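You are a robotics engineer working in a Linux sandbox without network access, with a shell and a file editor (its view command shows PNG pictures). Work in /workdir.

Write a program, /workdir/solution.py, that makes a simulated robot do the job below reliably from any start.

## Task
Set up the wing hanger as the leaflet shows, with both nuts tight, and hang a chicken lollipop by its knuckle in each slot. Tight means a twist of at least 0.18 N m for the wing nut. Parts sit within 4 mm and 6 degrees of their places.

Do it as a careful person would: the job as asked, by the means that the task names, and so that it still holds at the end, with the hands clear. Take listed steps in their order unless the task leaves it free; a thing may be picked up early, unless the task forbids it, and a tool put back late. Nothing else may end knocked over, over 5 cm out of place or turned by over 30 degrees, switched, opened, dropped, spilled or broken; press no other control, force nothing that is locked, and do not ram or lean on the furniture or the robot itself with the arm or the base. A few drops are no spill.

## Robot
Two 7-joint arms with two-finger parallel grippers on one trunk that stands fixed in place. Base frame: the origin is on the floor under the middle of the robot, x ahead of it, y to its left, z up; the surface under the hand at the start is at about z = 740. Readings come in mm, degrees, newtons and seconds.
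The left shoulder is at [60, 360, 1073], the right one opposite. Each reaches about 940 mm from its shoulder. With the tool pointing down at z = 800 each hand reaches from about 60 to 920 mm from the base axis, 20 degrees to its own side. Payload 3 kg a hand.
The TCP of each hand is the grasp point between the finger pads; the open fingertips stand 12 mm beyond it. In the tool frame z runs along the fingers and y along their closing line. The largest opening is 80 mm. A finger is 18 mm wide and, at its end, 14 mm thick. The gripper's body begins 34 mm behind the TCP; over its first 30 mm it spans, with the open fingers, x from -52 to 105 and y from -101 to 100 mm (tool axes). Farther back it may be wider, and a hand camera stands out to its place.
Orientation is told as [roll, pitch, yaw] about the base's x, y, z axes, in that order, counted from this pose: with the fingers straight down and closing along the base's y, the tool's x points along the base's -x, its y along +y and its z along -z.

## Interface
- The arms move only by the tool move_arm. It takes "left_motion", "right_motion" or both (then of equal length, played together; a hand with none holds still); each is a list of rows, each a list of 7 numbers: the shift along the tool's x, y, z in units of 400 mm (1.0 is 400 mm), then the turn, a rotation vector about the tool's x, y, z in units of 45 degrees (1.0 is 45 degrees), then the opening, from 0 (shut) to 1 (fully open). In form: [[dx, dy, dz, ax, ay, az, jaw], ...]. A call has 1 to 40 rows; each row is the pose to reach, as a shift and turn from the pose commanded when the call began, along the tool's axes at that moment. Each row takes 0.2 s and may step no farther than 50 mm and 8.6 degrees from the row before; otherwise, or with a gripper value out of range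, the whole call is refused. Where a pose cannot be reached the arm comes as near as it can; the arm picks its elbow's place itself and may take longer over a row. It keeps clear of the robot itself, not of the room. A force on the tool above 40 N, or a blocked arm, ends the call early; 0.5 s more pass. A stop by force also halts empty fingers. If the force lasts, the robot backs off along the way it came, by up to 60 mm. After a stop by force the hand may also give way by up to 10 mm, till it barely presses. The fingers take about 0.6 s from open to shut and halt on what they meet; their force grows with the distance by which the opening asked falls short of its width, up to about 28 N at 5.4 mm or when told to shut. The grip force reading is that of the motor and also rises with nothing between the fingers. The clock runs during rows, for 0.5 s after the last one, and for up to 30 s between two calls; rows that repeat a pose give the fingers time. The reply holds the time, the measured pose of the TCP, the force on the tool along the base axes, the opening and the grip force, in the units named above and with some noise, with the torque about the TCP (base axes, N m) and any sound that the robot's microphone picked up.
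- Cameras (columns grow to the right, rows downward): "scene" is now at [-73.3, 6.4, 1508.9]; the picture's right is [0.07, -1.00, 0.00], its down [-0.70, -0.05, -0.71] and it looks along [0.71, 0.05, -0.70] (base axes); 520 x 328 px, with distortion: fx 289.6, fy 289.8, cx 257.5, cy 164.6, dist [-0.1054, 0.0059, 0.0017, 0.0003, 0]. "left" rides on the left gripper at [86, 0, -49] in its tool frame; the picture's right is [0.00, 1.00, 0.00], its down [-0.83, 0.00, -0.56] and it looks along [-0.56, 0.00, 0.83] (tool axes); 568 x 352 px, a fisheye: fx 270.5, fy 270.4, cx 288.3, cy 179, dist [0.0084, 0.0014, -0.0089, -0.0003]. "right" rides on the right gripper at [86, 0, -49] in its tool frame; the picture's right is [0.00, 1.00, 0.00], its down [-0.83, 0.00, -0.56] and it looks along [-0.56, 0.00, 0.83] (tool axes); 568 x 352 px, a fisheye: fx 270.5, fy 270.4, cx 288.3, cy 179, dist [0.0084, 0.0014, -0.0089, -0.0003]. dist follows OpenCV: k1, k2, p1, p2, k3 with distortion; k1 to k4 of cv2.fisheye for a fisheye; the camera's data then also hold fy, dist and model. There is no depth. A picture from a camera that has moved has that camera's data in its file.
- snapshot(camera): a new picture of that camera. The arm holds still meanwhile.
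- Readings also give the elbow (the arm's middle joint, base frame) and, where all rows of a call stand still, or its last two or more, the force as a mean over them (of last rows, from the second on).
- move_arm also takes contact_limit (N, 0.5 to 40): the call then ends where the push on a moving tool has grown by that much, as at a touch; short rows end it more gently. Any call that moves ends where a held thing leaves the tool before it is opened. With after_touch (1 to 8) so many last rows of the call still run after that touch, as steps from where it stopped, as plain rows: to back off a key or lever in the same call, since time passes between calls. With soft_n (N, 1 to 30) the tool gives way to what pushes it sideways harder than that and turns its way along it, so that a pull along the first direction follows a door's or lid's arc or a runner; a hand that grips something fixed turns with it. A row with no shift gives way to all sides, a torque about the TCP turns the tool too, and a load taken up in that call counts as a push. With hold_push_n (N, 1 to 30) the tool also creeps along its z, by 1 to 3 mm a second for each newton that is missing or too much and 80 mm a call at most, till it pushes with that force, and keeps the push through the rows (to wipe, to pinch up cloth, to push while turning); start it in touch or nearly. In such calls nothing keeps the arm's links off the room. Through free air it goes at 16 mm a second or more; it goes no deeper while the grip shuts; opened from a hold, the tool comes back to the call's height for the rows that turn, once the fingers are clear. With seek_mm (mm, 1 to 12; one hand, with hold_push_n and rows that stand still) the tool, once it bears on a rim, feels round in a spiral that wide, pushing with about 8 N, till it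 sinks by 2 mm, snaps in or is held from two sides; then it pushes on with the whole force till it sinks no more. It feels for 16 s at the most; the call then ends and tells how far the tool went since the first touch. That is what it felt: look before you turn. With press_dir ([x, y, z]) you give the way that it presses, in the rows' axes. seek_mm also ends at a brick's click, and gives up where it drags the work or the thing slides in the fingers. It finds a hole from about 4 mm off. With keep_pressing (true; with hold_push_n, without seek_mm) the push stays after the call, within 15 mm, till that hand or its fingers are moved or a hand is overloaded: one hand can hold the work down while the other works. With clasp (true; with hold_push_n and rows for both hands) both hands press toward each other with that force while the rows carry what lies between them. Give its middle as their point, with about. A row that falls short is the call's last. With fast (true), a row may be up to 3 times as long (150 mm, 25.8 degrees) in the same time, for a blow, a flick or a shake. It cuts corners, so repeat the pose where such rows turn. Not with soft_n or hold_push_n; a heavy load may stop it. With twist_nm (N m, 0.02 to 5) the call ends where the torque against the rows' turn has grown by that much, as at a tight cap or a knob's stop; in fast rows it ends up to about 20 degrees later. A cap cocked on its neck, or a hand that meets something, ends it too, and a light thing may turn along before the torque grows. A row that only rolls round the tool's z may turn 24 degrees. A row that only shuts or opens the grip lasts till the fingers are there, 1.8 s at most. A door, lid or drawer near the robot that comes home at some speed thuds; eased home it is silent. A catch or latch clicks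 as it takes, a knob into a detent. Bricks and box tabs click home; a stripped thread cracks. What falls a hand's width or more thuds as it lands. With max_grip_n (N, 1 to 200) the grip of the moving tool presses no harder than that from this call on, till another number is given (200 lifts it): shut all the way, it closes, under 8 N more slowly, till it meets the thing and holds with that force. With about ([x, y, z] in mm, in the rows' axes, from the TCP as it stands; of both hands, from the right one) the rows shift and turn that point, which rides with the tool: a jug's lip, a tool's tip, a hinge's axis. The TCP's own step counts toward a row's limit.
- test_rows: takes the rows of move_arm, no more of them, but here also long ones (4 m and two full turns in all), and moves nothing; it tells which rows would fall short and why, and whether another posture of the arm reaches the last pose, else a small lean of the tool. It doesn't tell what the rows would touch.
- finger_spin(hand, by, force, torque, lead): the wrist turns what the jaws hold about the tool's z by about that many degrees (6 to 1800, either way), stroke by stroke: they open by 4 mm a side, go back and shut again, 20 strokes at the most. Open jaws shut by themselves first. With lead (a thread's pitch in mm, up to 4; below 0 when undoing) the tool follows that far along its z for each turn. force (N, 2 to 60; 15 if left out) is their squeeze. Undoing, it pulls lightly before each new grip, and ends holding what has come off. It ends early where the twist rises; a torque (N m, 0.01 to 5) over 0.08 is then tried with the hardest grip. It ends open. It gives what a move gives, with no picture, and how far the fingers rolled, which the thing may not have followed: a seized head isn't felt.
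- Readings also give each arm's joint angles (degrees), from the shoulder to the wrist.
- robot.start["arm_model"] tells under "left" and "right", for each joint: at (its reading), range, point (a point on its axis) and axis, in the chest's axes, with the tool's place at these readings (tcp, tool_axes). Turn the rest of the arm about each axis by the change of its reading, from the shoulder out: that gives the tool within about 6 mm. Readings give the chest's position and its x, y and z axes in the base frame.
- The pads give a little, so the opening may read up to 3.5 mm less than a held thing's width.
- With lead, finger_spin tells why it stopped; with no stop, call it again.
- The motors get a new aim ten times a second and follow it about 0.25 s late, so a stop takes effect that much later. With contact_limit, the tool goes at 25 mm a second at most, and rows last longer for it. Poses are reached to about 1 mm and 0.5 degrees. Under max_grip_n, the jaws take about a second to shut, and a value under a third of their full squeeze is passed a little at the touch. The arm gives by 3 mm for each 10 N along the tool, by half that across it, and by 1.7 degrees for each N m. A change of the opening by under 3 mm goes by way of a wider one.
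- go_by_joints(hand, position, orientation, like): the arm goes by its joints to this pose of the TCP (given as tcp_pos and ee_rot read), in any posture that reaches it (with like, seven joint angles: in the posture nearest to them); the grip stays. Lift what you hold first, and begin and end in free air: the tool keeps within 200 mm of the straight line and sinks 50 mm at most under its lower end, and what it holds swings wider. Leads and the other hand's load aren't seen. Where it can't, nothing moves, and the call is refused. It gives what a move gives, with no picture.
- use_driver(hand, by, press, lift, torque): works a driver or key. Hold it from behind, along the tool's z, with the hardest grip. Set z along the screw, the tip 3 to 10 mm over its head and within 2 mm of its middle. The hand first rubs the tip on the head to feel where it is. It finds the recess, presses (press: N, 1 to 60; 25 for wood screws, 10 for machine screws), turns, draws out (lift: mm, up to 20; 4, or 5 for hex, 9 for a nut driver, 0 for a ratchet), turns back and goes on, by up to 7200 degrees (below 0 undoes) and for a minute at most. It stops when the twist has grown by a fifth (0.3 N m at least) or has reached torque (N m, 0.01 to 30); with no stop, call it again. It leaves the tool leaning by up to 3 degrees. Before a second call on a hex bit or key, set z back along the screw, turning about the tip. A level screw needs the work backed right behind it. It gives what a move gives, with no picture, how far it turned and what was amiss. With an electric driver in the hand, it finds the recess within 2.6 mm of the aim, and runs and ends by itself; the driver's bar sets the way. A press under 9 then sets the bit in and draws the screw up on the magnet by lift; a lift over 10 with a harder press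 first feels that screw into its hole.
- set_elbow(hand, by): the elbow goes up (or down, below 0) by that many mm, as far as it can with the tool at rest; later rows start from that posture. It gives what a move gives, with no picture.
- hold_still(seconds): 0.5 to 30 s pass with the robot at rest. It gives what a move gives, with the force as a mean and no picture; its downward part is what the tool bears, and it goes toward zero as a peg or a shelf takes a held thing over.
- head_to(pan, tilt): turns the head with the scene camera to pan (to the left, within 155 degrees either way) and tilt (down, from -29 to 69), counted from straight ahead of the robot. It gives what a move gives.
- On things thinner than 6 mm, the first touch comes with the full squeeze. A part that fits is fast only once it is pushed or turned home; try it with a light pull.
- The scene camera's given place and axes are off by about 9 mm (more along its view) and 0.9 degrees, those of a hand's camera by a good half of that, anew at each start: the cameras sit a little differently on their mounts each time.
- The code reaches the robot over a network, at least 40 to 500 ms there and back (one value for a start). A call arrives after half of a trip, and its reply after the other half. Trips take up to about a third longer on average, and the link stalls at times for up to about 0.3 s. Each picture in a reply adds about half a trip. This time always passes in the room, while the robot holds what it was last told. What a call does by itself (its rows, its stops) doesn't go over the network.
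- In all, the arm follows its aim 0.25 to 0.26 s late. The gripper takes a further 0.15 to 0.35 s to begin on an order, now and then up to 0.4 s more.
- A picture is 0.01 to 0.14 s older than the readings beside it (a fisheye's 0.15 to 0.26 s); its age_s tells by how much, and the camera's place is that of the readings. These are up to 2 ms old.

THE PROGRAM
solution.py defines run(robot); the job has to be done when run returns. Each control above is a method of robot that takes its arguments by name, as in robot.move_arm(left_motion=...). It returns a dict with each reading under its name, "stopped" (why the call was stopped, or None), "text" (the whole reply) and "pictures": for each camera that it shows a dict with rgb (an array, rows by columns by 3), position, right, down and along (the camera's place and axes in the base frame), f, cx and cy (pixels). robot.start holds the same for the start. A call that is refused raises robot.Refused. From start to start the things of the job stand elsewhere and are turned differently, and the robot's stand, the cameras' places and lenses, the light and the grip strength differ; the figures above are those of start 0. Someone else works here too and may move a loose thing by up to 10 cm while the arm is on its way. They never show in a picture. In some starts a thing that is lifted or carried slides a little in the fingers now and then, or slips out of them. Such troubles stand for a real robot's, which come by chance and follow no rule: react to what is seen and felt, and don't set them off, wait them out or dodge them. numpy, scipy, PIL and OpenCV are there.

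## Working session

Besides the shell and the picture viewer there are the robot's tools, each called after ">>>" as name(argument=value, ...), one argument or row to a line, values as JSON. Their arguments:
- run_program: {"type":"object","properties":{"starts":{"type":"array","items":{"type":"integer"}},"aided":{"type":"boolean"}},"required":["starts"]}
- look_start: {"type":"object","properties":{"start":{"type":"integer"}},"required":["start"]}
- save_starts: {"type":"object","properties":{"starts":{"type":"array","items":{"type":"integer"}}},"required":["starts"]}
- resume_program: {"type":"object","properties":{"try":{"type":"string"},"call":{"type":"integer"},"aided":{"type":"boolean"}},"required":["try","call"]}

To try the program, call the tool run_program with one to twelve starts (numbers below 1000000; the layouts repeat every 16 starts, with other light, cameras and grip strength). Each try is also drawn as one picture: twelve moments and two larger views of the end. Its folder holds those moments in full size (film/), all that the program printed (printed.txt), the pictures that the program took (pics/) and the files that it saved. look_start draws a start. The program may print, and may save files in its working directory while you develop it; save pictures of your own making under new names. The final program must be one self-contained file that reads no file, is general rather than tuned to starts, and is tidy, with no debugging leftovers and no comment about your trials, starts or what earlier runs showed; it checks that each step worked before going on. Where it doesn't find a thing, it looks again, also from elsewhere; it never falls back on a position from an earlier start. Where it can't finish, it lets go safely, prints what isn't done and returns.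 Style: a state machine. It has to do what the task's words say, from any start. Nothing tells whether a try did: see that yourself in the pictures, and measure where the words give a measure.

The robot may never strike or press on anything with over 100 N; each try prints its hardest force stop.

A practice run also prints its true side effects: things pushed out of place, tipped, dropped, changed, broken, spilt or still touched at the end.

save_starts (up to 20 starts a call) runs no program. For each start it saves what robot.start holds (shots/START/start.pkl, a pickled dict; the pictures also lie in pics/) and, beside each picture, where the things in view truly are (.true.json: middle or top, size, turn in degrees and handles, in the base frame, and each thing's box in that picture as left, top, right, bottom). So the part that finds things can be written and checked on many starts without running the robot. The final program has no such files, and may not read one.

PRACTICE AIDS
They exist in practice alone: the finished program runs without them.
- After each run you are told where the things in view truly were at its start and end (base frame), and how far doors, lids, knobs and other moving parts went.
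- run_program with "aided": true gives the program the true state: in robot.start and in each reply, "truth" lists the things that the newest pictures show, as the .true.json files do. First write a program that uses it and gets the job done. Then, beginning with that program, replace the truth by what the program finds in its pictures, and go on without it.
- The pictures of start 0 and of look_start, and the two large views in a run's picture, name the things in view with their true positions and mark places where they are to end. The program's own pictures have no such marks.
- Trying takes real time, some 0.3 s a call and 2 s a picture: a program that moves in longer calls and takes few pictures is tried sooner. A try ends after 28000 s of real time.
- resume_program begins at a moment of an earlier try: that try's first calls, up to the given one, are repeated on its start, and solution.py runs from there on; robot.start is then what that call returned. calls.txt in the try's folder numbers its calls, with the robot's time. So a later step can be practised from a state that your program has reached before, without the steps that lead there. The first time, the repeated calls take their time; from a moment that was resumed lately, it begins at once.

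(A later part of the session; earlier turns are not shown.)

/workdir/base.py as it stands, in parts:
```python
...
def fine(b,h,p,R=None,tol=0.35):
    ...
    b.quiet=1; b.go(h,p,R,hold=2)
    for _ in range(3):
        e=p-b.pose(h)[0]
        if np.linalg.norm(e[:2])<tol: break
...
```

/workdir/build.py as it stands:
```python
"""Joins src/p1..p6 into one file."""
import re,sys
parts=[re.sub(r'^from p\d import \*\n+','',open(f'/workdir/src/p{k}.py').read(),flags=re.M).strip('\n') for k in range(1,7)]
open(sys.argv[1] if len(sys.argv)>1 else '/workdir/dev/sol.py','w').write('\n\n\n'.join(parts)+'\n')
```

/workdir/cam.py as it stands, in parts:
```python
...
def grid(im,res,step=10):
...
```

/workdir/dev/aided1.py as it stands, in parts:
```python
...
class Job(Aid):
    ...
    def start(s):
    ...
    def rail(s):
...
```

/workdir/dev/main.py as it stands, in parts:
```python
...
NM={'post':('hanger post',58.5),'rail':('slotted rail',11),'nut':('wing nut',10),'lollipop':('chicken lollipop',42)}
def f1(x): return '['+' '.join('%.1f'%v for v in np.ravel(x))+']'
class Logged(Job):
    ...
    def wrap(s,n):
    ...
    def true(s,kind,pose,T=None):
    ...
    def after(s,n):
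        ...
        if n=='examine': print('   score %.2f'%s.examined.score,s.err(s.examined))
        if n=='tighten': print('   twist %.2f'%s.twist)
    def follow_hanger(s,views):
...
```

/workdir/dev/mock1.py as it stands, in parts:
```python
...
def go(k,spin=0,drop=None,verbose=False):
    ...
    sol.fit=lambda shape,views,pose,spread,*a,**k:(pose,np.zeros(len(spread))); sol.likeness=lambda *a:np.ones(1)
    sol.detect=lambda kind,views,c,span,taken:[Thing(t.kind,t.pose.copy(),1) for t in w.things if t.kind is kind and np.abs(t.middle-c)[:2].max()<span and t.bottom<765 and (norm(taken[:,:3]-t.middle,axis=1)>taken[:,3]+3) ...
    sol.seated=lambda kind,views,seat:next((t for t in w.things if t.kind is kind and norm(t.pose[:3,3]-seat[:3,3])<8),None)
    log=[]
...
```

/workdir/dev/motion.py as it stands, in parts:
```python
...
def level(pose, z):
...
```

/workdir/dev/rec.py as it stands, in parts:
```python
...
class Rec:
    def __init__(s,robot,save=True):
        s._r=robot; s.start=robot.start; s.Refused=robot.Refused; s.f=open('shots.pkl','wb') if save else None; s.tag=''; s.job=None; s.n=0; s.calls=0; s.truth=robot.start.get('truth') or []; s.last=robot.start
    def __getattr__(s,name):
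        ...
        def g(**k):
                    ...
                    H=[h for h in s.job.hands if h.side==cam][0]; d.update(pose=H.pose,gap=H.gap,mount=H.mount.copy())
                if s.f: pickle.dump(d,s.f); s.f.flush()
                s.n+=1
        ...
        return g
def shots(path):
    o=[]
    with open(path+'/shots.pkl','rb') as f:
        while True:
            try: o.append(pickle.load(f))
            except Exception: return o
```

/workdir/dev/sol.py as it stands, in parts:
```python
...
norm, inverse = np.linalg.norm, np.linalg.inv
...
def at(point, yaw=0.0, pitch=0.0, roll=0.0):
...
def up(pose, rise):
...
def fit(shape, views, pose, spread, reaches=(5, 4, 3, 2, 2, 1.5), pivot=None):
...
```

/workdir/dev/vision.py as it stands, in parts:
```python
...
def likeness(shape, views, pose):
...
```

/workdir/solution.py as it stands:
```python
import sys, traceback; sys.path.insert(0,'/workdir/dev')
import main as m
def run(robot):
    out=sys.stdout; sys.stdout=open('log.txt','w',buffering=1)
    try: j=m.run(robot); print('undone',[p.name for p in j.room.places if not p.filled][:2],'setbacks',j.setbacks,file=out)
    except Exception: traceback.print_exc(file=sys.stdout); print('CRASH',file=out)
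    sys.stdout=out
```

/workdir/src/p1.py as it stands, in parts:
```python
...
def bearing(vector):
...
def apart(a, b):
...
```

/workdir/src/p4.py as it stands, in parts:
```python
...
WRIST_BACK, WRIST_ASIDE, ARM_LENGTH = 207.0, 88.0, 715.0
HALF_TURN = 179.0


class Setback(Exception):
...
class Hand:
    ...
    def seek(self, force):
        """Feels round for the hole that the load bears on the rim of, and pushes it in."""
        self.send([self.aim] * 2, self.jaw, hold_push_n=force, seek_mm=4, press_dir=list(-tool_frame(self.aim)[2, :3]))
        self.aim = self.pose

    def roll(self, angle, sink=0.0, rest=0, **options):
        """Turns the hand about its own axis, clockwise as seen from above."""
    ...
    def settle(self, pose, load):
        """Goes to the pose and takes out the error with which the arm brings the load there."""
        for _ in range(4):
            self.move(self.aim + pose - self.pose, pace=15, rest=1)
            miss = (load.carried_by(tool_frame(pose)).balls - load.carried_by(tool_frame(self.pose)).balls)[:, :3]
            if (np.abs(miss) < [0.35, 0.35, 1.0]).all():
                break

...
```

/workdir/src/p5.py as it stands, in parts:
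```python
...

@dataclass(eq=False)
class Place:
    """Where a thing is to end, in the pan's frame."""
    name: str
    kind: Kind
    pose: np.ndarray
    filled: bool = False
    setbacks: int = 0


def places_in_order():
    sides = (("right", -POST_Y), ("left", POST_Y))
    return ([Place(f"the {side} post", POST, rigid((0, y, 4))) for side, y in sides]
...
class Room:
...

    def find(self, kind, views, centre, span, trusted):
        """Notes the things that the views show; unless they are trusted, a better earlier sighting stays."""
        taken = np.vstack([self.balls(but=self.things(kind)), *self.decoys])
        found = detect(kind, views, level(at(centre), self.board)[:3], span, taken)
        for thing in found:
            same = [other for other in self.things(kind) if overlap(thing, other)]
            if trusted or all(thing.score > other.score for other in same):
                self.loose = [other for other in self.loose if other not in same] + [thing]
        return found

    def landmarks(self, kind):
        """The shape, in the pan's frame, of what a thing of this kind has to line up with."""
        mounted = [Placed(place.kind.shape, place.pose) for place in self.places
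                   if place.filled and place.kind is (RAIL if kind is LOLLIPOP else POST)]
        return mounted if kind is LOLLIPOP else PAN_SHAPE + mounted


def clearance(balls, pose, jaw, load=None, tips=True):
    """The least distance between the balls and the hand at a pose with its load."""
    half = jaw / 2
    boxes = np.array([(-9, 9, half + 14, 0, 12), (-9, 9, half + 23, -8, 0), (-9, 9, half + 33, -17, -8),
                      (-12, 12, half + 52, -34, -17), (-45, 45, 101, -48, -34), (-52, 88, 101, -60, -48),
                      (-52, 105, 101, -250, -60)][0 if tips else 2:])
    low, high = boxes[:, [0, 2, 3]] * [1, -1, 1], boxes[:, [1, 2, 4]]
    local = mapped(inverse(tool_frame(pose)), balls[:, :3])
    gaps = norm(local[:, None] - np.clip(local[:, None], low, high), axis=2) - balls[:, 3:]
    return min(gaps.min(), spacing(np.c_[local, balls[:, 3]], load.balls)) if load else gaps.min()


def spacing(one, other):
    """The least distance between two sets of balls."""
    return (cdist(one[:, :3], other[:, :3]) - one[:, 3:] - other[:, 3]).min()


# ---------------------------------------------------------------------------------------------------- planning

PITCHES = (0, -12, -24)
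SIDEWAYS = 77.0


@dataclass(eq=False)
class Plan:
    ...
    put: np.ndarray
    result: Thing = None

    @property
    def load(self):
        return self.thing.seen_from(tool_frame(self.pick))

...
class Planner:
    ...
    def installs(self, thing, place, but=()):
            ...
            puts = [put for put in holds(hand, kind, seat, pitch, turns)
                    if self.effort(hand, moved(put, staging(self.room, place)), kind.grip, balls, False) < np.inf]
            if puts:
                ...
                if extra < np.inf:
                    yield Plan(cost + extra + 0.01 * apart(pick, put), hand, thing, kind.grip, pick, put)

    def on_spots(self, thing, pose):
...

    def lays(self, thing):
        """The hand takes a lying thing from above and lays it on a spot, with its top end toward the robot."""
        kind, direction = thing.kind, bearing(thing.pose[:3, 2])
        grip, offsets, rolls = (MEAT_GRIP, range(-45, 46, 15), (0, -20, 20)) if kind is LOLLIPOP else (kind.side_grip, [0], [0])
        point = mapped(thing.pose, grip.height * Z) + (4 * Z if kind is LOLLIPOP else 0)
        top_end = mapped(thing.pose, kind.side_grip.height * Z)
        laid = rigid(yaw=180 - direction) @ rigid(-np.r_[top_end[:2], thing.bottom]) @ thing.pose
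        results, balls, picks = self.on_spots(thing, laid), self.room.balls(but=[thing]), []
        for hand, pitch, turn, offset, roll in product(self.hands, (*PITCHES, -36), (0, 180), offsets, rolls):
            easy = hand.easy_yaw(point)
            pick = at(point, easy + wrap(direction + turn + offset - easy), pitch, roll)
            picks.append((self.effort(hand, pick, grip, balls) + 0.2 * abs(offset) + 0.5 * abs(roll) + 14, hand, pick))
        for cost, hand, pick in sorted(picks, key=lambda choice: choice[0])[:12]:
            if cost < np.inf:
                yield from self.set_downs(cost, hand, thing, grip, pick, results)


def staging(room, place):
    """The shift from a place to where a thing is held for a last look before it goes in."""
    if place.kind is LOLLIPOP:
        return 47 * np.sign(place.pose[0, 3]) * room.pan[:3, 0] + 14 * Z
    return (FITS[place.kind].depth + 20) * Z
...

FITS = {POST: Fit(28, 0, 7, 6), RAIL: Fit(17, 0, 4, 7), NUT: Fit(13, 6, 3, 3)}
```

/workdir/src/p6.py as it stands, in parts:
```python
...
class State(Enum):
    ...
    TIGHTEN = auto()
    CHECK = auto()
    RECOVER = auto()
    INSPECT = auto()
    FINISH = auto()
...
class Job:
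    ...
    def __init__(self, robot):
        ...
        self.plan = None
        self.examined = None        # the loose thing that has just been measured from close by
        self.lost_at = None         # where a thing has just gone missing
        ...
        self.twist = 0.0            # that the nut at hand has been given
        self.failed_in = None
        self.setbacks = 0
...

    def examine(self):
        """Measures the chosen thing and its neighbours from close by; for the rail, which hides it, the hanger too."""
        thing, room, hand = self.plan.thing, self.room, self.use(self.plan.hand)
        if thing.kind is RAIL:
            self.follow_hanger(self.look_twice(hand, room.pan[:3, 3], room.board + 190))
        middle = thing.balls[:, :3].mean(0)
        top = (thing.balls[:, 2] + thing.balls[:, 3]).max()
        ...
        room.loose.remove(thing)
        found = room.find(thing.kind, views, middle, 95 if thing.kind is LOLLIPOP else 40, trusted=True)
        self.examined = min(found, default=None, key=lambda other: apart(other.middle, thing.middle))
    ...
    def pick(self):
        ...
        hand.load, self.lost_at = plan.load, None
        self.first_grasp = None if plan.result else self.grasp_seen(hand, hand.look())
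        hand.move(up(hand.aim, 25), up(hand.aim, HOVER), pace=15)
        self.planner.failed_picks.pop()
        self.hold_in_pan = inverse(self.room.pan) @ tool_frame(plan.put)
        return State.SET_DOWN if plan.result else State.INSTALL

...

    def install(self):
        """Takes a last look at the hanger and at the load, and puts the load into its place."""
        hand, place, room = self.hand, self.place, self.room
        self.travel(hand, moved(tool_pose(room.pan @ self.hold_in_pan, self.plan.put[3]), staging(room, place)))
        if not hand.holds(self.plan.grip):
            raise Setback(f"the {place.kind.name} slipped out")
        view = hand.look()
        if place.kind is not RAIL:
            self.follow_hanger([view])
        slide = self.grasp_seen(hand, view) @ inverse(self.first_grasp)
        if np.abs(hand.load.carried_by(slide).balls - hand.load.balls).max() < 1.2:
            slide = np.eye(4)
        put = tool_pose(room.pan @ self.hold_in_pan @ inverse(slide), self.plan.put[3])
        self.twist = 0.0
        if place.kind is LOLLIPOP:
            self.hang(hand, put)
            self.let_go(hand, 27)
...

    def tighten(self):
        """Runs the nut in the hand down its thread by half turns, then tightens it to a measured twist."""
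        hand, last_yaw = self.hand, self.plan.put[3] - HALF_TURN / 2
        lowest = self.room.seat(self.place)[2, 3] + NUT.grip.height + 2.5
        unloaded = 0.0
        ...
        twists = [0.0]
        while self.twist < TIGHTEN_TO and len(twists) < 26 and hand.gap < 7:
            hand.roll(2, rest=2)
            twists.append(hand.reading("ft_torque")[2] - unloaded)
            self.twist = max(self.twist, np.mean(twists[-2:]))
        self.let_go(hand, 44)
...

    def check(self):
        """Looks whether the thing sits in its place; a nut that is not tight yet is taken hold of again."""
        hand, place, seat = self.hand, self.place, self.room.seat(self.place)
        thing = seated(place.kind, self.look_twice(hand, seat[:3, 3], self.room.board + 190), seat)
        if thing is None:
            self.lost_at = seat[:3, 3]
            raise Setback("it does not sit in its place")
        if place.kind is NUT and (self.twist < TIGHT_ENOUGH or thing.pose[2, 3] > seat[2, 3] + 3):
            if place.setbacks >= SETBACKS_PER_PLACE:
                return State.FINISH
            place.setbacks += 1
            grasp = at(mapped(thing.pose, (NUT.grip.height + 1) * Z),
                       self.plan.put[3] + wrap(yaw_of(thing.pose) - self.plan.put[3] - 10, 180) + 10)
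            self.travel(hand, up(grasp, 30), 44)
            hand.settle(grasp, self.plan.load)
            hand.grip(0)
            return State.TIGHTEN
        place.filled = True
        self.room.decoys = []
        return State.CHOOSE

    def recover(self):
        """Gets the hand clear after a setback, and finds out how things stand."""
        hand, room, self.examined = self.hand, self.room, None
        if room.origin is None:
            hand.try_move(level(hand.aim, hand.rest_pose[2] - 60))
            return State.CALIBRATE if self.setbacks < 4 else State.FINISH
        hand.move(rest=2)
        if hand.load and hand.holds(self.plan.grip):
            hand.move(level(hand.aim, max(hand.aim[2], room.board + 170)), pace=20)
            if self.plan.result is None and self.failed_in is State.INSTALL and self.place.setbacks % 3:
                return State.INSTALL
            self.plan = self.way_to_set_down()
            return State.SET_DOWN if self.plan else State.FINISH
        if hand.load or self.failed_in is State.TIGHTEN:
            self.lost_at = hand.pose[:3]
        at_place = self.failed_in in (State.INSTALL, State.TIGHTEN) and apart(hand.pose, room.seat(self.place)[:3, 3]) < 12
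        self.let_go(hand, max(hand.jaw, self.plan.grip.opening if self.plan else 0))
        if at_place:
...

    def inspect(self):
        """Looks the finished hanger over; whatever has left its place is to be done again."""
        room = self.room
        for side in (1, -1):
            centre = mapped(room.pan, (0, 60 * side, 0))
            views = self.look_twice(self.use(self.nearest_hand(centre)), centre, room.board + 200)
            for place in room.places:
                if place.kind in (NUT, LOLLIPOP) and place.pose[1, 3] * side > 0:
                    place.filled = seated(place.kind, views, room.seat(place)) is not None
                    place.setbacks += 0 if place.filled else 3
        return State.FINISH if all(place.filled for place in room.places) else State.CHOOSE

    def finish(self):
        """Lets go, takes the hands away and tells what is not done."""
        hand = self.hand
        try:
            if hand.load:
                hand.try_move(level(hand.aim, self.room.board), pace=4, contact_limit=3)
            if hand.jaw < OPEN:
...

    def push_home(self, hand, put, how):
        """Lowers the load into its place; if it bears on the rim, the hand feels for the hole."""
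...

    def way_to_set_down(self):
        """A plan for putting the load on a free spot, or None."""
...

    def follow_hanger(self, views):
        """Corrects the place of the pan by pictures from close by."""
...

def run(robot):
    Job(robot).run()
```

```bash
cd /workdir && python3 - <<'E'
def sub(f,a,b):
    s=open(f).read(); assert s.count(a)==1,(f,a,s.count(a)); open(f,'w').write(s.replace(a,b))
def between(f,a,b,new):
    s=open(f).read(); i=s.index(a); j=s.index(b,i); open(f,'w').write(s[:i]+new+s[j:])
f='src/p4.py'
sub(f,'HALF_TURN = 179.0\n','HALF_TURN = 179.0\nGIVE_PER_NEWTON = np.array([0.15, 0.15, 0.3])\n')
sub(f,'''        """Feels round for the hole that the load bears on the rim of, and pushes it in."""''','''        """Feels round for the hole that the load bears on the rim of, pushes it in, and eases off."""''')
sub(f,'''[2, :3]))
        self.aim = self.pose
''','''[2, :3]))
        self.aim = moved(self.pose, -GIVE_PER_NEWTON * self.reading("ft_force"))
        self.move(self.pose)
''')
sub(f,"for _ in range(4):\n            self.move(self.aim + pose","for _ in range(3):\n            self.move(self.aim + pose")
sub(f,"[0.35, 0.35, 1.0]","[0.45, 0.45, 1.2]")

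f='src/p5.py'
sub(f,'''    filled: bool = False
    setbacks: int = 0
''','''    filled: bool = False
    setbacks: int = 0
    plan: object = None      # by which it was filled
    twist: float = 0.0       # that a nut has been given, in N m
    inspected: bool = False
''')
between(f,'    def find(self','def clearance','''    def find(self, kind, views, centre, span, trusted):
        """Notes the things that the views show; unless they are trusted, a better earlier sighting stays."""
        taken = np.vstack([self.balls(but=self.things(kind)), *self.decoys])
        found = detect(kind, views, level(at(centre), self.board)[:3], span, taken, [centre] if trusted else [])
        for thing in found:
            same = [other for other in self.things(kind) if overlap(thing, other)]
            if trusted or all(thing.score > other.score for other in same):
                self.loose = [other for other in self.loose if other not in same] + [thing]
        return found

    def hanger_in(self, views, kind):
        """The pan's pose by those parts of the hanger that a thing of this kind has to line up with."""
        mates = {POST: POST, RAIL: POST, NUT: RAIL, LOLLIPOP: RAIL}[kind]
        shape = [Placed(mates.shape, place.pose) for place in self.places if place.filled and place.kind is mates]
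        shape += [] if kind is LOLLIPOP else PAN_SHAPE

        def fitted(guess):
            pose, _ = fit(shape, views, guess, [4, 4, 0, 0, 0, 2])
            return likeness(shape, views, pose)[0], pose

        score, pan = fitted(self.pan)
        if score < 0.28:
            turned = [self.pan @ rigid(yaw=yaw) for yaw in range(-32, 33, 4)]
            far_score, far_pan = fitted(sweep([shape], views, turned, grid(120, 4), 3)[0][1])
            return far_pan if far_score > max(0.33, 1.4 * score) else self.pan
        return pan

    def way_out(self, place):
        """The direction in which a thing leaves its place."""
        return np.sign(place.pose[0, 3]) * self.pan[:3, 0] if place.kind is LOLLIPOP else Z

    def staging(self, place):
        """The shift from a place to where a thing is held for a last look before it goes in."""
        return 47 * self.way_out(place) + 14 * Z if place.kind is LOLLIPOP else (FITS[place.kind].depth + 20) * Z

    def at_place(self, place, views):
        """The thing that the views show in the place or a little way out of it, or None."""
        kind, shape = place.kind, [KNUCKLE] if place.kind is LOLLIPOP else place.kind.shape
        poses = [self.seat(place) @ rigid(yaw=yaw) for yaw in (range(0, 180, 12) if kind is NUT else [0])]
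        ways = np.outer(range(0, 16 if kind is LOLLIPOP else 7, 3), self.way_out(place))
        _, pose = sweep([shape], views, poses, (grid(2, 1)[:, None] + ways).reshape(-1, 3), 1)[0]
        pose, _ = fit(shape, views, pose, [2, 2, 2, 0, 0, 0 if kind is LOLLIPOP else 5])
        return Thing(kind, pose) if likeness(shape, views, pose)[0] > 0.15 else None

    def sits(self, thing, place):
        return thing is not None and norm(thing.pose[:3, 3] - self.seat(place)[:3, 3]) < 3.2


''')
sub(f,'''    result: Thing = None

''','''    result: Thing = None
    hold: np.ndarray = None  # the hand's frame in that of the place

''')
sub(f,"moved(put, staging(self.room, place))","moved(put, self.room.staging(place))")
sub(f,'''                    yield Plan(cost + extra + 0.01 * apart(pick, put), hand, thing, kind.grip, pick, put)
''','''                    yield Plan(cost + extra + 0.01 * apart(pick, put), hand, thing, kind.grip, pick, put,
                               hold=inverse(seat) @ tool_frame(put))
''')
between(f,'    def lays(self','@dataclass\nclass Fit','''    def lays(self, thing):
        """The hand takes a lying thing from above and lays it on a spot from where it can be stood up."""
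        kind, direction, balls = thing.kind, bearing(thing.pose[:3, 2]), self.room.balls(but=[thing])
        grip, offsets, rolls = kind.side_grip, [0], [0]
        if kind is LOLLIPOP:
            grip, offsets, rolls = MEAT_GRIP, range(-45, 46, 15), (0, -20, 20)
        point, picks = mapped(thing.pose, grip.height * Z) + (4 * Z if kind is LOLLIPOP else 0), []
        for hand, pitch, turn, offset, roll in product(self.hands, (*PITCHES, -36), (0, 180), offsets, rolls):
            easy = hand.easy_yaw(point)
            pick = at(point, easy + wrap(direction + turn + offset - easy), pitch, roll)
            picks.append((self.effort(hand, pick, grip, balls) + 0.2 * abs(offset) + 0.5 * abs(roll), hand, pick))
        picks = [choice for choice in sorted(picks, key=lambda choice: choice[0])[:8] if choice[0] < np.inf]
        centred = rigid(-np.r_[thing.balls[:, :2].mean(0), thing.bottom]) @ thing.pose
        for aim in range(0, 360, 90) if picks else []:
            for result in self.on_spots(thing, rigid(yaw=aim - direction) @ centred):
                onward = next(self.stand_ups(result), None)
                for cost, hand, pick in picks if onward else []:
                    yield from self.set_downs(cost + onward.cost + 10, hand, thing, grip, pick, [result])


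''')
s=open(f).read(); i=s.index('@dataclass\nclass Fit'); fits=s[i:]; s=s[:i].rstrip('\n')+'\n'
s=s.replace('@dataclass(eq=False)\nclass Place:',fits.rstrip('\n').replace('Fit(28, 0, 7, 6), RAIL: Fit(17, 0, 4, 7)','Fit(28, 0, 12, 6), RAIL: Fit(17, 0, 6, 7)')+'\n\n\n@dataclass(eq=False)\nclass Place:'); open(f,'w').write(s)

f='src/p6.py'
sub(f,'    CHECK = auto()\n','    CHECK = auto()\n    ADJUST = auto()\n')
between(f,'        self.examined = None        #','        self.failed_in = None','''        self.examined = None        # the thing that has just been measured from close by
        self.lost_at = None         # where a thing has just gone missing
''')
between(f,'    def examine(self)','        middle = thing.balls','''    def examine(self):
        """Measures the chosen thing and its neighbours from close by; for the rail, which hides it, the hanger too."""
        thing, room, hand = self.plan.thing, self.room, self.use(self.plan.hand)
        if thing.kind is RAIL:
            room.pan = room.hanger_in(self.look_twice(hand, room.pan[:3, 3], room.board + 190), RAIL)
''')
sub(f,"room.find(thing.kind, views, middle, 95","room.find(thing.kind, views, thing.middle, 95")
sub(f,"        self.first_grasp = None if plan.result else self.grasp_seen(hand, hand.look())\n","")
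sub(f,"        self.hold_in_pan = inverse(self.room.pan) @ tool_frame(plan.put)\n","")
between(f,'    def install(self)','    def tighten(self)','''    def install(self):
        """Takes a last look at the hanger and at the load, and puts the load into its place."""
        hand, place, room, plan = self.hand, self.place, self.room, self.plan
        seat = room.seat(place)
        self.travel(hand, moved(tool_pose(seat @ plan.hold, plan.put[3]), room.staging(place)))
        if not hand.holds(plan.grip):
            raise Setback(f"the {place.kind.name} slipped out")
        view = hand.look()
        pan = room.pan if place.kind is RAIL else room.hanger_in([view], place.kind)
        if apart((pan @ place.pose)[:3, 3], seat[:3, 3]) > 4:
            room.pan = pan
            raise Setback("the hanger has been moved")
        place.plan, place.twist = plan, 0.0
        return self.put_in(tool_pose(seat @ plan.hold @ inverse(slide_in_hand(hand.load, view)), plan.put[3]))

''')
sub(f,'''        hand, last_yaw = self.hand, self.plan.put[3] - HALF_TURN / 2
        lowest = self.room.seat(self.place)[2, 3]''','''        hand, place, last_yaw = self.hand, self.place, self.plan.put[3] - HALF_TURN / 2
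        lowest = self.room.seat(place)[2, 3]''')
sub(f,"while self.twist < TIGHTEN_TO","while place.twist < TIGHTEN_TO")
sub(f,"self.twist = max(self.twist,","place.twist = max(place.twist,")
between(f,'    def check(self)','    def recover(self)','''    def check(self):
        """Looks whether the thing sits in its place, and where the hanger stands now."""
        hand, place, room = self.use(self.plan.hand), self.place, self.room
        views = self.look_twice(hand, room.seat(place)[:3, 3], room.board + 190)
        room.pan = room.hanger_in(views, place.kind)
        self.examined = room.at_place(place, views)
        place.filled = room.sits(self.examined, place) and (place.kind is not NUT or place.twist > TIGHT_ENOUGH)
        if self.examined is None:
            self.lost_at = room.seat(place)[:3, 3]
            raise Setback("it is not in its place")
        if place.filled:
            room.decoys = []
            return State.CHOOSE
        place.setbacks += 2
        return State.ADJUST if place.setbacks < SETBACKS_PER_PLACE else State.CHOOSE

    def adjust(self):
        """Takes hold again of a thing that is nearly in its place, or not yet tight, and repeats the last step."""
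        hand, plan, thing = self.hand, self.plan, self.examined
        grasp = tool_pose(thing.pose @ plan.hold, plan.put[3])
        if thing.kind is NUT:
            grasp = at(grasp[:3] + Z, plan.put[3] + wrap(yaw_of(thing.pose) - plan.put[3] - 10, 180) + 10)
        self.travel(hand, up(grasp, 30), 44 if thing.kind is NUT else plan.grip.opening)
        hand.touch(-26 * Z, 4, pace=5)
        hand.settle(grasp, plan.load)
        hand.grip(0)
        if not hand.holds(plan.grip):
            raise Setback(f"the fingers missed the {thing.kind.name}")
        if thing.kind is NUT:
            self.place.twist = 0.0
            return State.TIGHTEN
        hand.load = plan.load
        hand.move(up(hand.aim, 6), pace=5)
        return self.put_in(tool_pose(self.room.seat(self.place) @ plan.hold, plan.put[3]))

''')
sub(f,'''            if self.plan.result is None and self.failed_in is State.INSTALL and self.place.setbacks % 3:''','''            if self.failed_in is State.INSTALL and self.place.setbacks % 3:''')
sub(f,'''        at_place = self.failed_in in (State.INSTALL, State.TIGHTEN) and apart(hand.pose, room.seat(self.place)[:3, 3]) < 12
''','''        at_place = (self.failed_in in (State.INSTALL, State.TIGHTEN, State.ADJUST)
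                    and apart(hand.pose, room.seat(self.place)[:3, 3]) < 20)
''')
between(f,'    def inspect(self)','    def finish(self)','''    def inspect(self):
        """Looks the finished hanger over; whatever seems to have left its place is checked again."""
        room = self.room
        for side in (1, -1):
            places = [place for place in room.places
                      if place.kind in (NUT, LOLLIPOP) and place.pose[1, 3] * side > 0 and not place.inspected]
            if places:
                centre = mapped(room.pan, (0, 70 * side, 0))
                views = self.look_twice(self.use(self.nearest_hand(centre)), centre, room.board + 200)
                room.pan = room.hanger_in(views, LOLLIPOP)
            for place in places:
                place.inspected = True
                if not room.sits(room.at_place(place, views), place):
                    self.place, self.plan = place, place.plan
                    return State.CHECK
        return State.FINISH

''')
between(f,'    def push_home(self','    def way_to_set_down','''    def put_in(self, put):
        """Brings the load the last bit of the way into its place; gives the next state."""
        hand, kind = self.hand, self.place.kind
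        if kind is LOLLIPOP:
            self.hang(hand, put)
        else:
            self.push_home(hand, put, FITS[kind])
        if kind is NUT:
            hand.load = None
            return State.TIGHTEN
        self.let_go(hand, 27 if kind is LOLLIPOP else kind.grip.opening)
        return State.CHECK

    def push_home(self, hand, put, how):
        """Lowers the load into its place; if it bears on the rim, the hand pushes harder, then feels for the hole."""
        def home():
            return hand.pose[2] < put[2] + how.left + how.slack

        above = up(put, how.depth + 5)
        hand.settle(above, hand.load)
        for force, pace in ((how.force, 4), (9, 3)):
            hand.touch((put[2] + how.left - 7 - hand.aim[2]) * Z, force, pace)
            if home():
                return
        hand.seek(how.force + 4)
        if not home():
            hand.try_move(level(hand.aim, above[2]), pace=10)
            raise Setback("it does not go into its place")

    def hang(self, hand, put):
        """Slides the lollipop's bone into the slot and lowers the knuckle onto the rail."""
        outward, along = self.room.way_out(self.place), self.room.pan[:3, 1]
        for aside in (0.0, 1.8, -1.8):
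            entry = moved(put, 29 * outward + aside * along + 8 * Z)
            hand.settle(entry, hand.load)
            hand.touch(-29.4 * outward, 3, pace=5)
            if (hand.pose - put)[:3] @ outward < 4:
                hand.touch(-14 * Z, 2.5, pace=3)
                return
            hand.move(entry, pace=10)
        hand.move(moved(entry, 20 * outward), pace=10)
        raise Setback("the bone does not go into the slot")

''')
between(f,'    def follow_hanger','def run(robot)','''
def slide_in_hand(load, view):
    """How the view shows the load to have slid in the fingers, in the tool's frame; a small slide is left to touch."""
    _, change = fit(load.kind.shape, [view], view.tool @ load.pose, [1, 0, 4, 0, 4, 0], (12, 9, 7, 5, 3, 2, 2), view.tool)
    slide = nudge(change)
    return slide if np.abs(load.carried_by(slide).balls - load.balls).max() > 4 else np.eye(4)


''')
E
python3 build.py; cp /tmp/inst.pkl dev/inst.pkl; python3 - <<'E'
import re
f='/workdir/dev/rec.py'; s=open(f).read()
s=s.replace("s.f=open('shots.pkl','wb') if save else None;","s.f=None;").replace("if s.f: pickle.dump(d,s.f); s.f.flush()","if s.n%50==0: s.f=open('shots%02d.pkl'%(s.n//50),'wb')\n                pickle.dump(d,s.f); s.f.flush()")
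s=s[:s.index('def shots')]+'''def shots(path):
    import glob; o=[]
    for p in sorted(glob.glob(path+'/shots*.pkl')):
        with open(p,'rb') as f:
            while True:
                try: o.append(pickle.load(f))
                except Exception: break
    return o
'''
open(f,'w').write(s)
f='/workdir/dev/main.py'; s=open(f).read()
s=s[:s.index("        if n=='tighten'")]+'''        if n=='tighten': print('   twist %.2f'%s.place.twist)
def run(robot,cls=Logged):
    robot=Rec(robot); j=cls(robot); r=j.room; a0,h0,s0=r.at_place,r.hanger_in,sol.slide_in_hand
    def at_place(place,views):
        th=a0(place,views); k=place.kind; seat=r.seat(place); sh=[KNUCKLE] if k is LOLLIPOP else k.shape; t,e=j.true(k,seat)
        print('   at',k.name,'NO' if th is None else 'like %.2f miss %s'%(likeness(sh,views,th.pose)[0],f1(th.pose[:3,3]-seat[:3,3])),'' if t is None else 'true %s tilt %d'%(f1(-e),t['tilt'])); return th
    def hanger_in(views,kind):
        p=h0(views,kind); T=[t for t in robot.truth if t['name'] in('drip pan','slotted rail') and abs(t['centre'][0]-p[0,3])<40]
        print('   hanger',len(views),'kept' if p is r.pan else 'moved '+f1((p-r.pan)[:2,3]),'%.1f'%yaw_of(p),' '.join('%s err %s'%(t['name'][-4:],f1(p[:2,3]-t['centre'][:2])) for t in T)); return p
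    def slide_in_hand(L,view):
        m=s0(L,view); t,e=j.true(L.kind,view.tool@L.pose); c=mapped(L.pose,NM[L.kind.name][1]*Z)
        print('   in hand:','' if m[0,3]==0 else 'SLID %s ry %.1f'%(f1(mapped(m,c)-c),Rotation.from_matrix(m[:3,:3]).as_rotvec(degrees=True)[1]),'' if t is None else 'true %s tilt %d'%(f1(-e@view.tool[:3,:3]),t['tilt'])); return m
    r.at_place,r.hanger_in,sol.slide_in_hand=at_place,hanger_in,slide_in_hand
    try: j.run()
    finally: sol.slide_in_hand=s0
    print('END %.0fs'%robot.last['time'],'calls',robot.calls,'pics',robot.n,'setbacks',j.setbacks); return j
'''
open(f,'w').write(s)
f='/workdir/dev/mock1.py'; s=open(f).read()
s=s.replace("sol.detect=lambda kind,views,c,span,taken:","sol.detect=lambda kind,views,c,span,taken,hints:")
s=s.replace("sol.seated=lambda kind,views,seat:next((t for t in w.things if t.kind is kind and norm(t.pose[:3,3]-seat[:3,3])<8),None)","sol.Room.at_place=lambda r,pl,views:next((Thing(t.kind,r.seat(pl)) for t in w.things if t.kind is pl.kind and norm(t.pose[:3,3]-r.seat(pl)[:3,3])<8),None)")
open(f,'w').write(s)
E
cd dev; (python3 mock1.py "[(15,77),(15,90),(2,90),(4,90),(5,90),(0,90)]" & python3 mock1.py "[(10,90),(12,90),(13,90),(14,90),(9,90),(7,90)]"; wait)
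```

```text
10 90 [580.  60.] 806s 397 calls 119 pics cpu 24 Rl~lay(46,0>0,0) Rl~stand(0,-22>-90,77)   
12 90 [580.  10.] 813s 398 calls 119 pics cpu 25 Rl~lay(111,0>0,0) Rl~stand(0,-22>-90,77)   
13 90 [730. -40.] 828s 400 calls 119 pics cpu 19 Rl~lay(-109,0>0,0) Rl~stand(0,-22>-90,77)   
14 90 [680.  10.] 848s 411 calls 122 pics cpu 20 Ln~stand(-1,0>90,58) Rl~lay(32,-36>29,-36) Rl~stand(0,-21>-90,77)   
9 90 [630.  10.] 786s 385 calls 116 pics cpu 18 Ln~stand(90,0>90,58)   
7 90 [730.  10.] 794s 387 calls 116 pics cpu 15 Ln~relay(-69,0>0,0)   
15 77 [680. 110.] 851s 411 calls 122 pics cpu 29 Ln~stand(71,0>90,58) Rl~lay(12,-12>104,-12) Ll~stand(-90,-20>90,77)   
15 90 [680. 110.] 854s 411 calls 122 pics cpu 26 Ln~stand(84,0>90,58) Rl~lay(10,-12>90,-11) Ll~stand(-90,-21>90,77)   
2 90 [680. -40.] 887s 425 calls 125 pics cpu 24 Rl~lay(-110,0>15,0) Rl~stand(0,-22>-90,77) Rl~lay(37,-24>75,-23) Ll~stand(-90,-22>90,77)   
4 90 [730. -90.] 818s 398 calls 119 pics cpu 18 Rl~lay(-95,0>0,0) Rl~stand(0,-22>-90,77)   
5 90 [580.  60.] 811s 397 calls 119 pics cpu 18 Rl~lay(-80,0>0,0) Rl~stand(0,-21>-90,77)   
0 90 [730.  60.] 818s 399 calls 119 pics cpu 18 Ln~stand(89,0>90,58) Ln~relay(31,0>0,0)   
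```

```bash
cd /workdir && grep -h -B4 -A6 "left the tool" runs/*/log.txt | cut -c1-220 | head -40; cat > dev/part.py <<'E'
"""Dev-only partial tests: righting of lying lollipops, or forced drops of parts."""
import main; from main import *
class Part(Logged):
    mode=None; dropped=()
    def choose(s):
        if s.mode is None:
            L=[t for t in s.room.things(LOLLIPOP) if not t.upright]; T=[t for t in s.robot.start['truth'] if 'lolli' in t['name'] and t['tilt']>20]
            s.mode='lolly' if L or T else 'drop'; print('MODE',s.mode,[(t['centre'],t['yaw']+90) for t in T])
        if s.mode=='drop':
            if s.room.places[3].plan or s.setbacks>12: return State.FINISH
            return super().choose()
        s.place=s.room.places[5]
        if s.setbacks>5: return State.FINISH
        if s.plan and s.plan.result and s.plan.result.upright and s.plan.result in s.room.loose:
            s.plan=Plan(0,s.plan.hand,s.plan.result,None,s.plan.put,s.plan.put); s.plan.grip=LOLLIPOP.grip; return State.EXAMINE
        L=[t for t in s.room.things(LOLLIPOP) if not t.upright]
        s.plan=min((p for t in L for p in s.planner.rightings(t)),default=None,key=lambda p:p.cost-30*(p.thing is s.examined))
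        if s.plan is None: print('no plan',len(L),len(s.room.things(LOLLIPOP))); return State.FINISH
        return State.PICK if s.plan.thing is s.examined else State.EXAMINE
    def tighten(s): s.let_go(s.hand,44); return State.FINISH
    def pick(s):
        st=super().pick(); k=s.plan.thing.kind
        if s.mode=='drop' and k not in s.dropped:
            s.dropped+=(k,); h=s.hand; g=int(s.room.pan[0,3]+s.room.pan[1,3]+5)//10%3
            if g==1: h.move(up(h.aim,40),moved(h.aim,(0,-30,70)))
            if g==2: h.move(level(h.aim,960)); h.move(level(0.5*(h.aim+s.plan.put),960))
            print('FORCED DROP',k.name,f1(h.pose)); h.grip(h.gap+10); h.grip(0); raise Setback('dropped')
        return st
E
sed -i 's/^import main as m/import main as m, part/; s/j=m.run(robot)/j=m.run(robot,part.Part)/' solution.py; cat solution.py
```

```text
   score 1.24 err [-0.5 0.4 0.4]
940s [499] PICK  right  [653.5 -199.6 833.4 -0.0 0.0 0.0] > [651.8 134.4 870.2 0.0 0.0 0.0] cost 12
   in hand: seen [2.2 0.0 -2.0] ry -0.5 like 0.53 gap 16.0 true [-0.1 -0.3 0.0] tilt 0
960s [513] INSTALL  
   [514] 961s r [653.6, -199.8, 891.1] [-0.2, -0.4, -0.2] F [-1.2, -0.4, 0.8] T [-0.02, -0.04, 0.03] gap 0.0 >> ['stopped in row 1 (right hand): the held thing left the tool;']
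the lollipop in near slot 2: the right arm stopped: stopped in row 1 (right hand): the held thing left the tool; the commanded pose is now the measured one
961s [514] RECOVER  
969s [521] EXAMINE the lollipop in near slot 2 
   score 1.24 err [0.2 0.4 0.7]
975s [525] PICK  right  [652.2 -199.6 833.7 0.0 0.0 0.0] > [651.8 134.4 870.2 0.0 0.0 0.0] cost 12
   in hand: seen [1.1 0.0 -0.9] ry -1.2 like 0.50 gap 15.9 true [-0.3 0.2 1.0] tilt 0
994s [537] INSTALL  
import sys, traceback; sys.path.insert(0,'/workdir/dev')
import main as m, part
def run(robot):
    out=sys.stdout; sys.stdout=open('log.txt','w',buffering=1)
    try: j=m.run(robot,part.Part); print('undone',[p.name for p in j.room.places if not p.filled][:2],'setbacks',j.setbacks,file=out)
    except Exception: traceback.print_exc(file=sys.stdout); print('CRASH',file=out)
    sys.stdout=out
```

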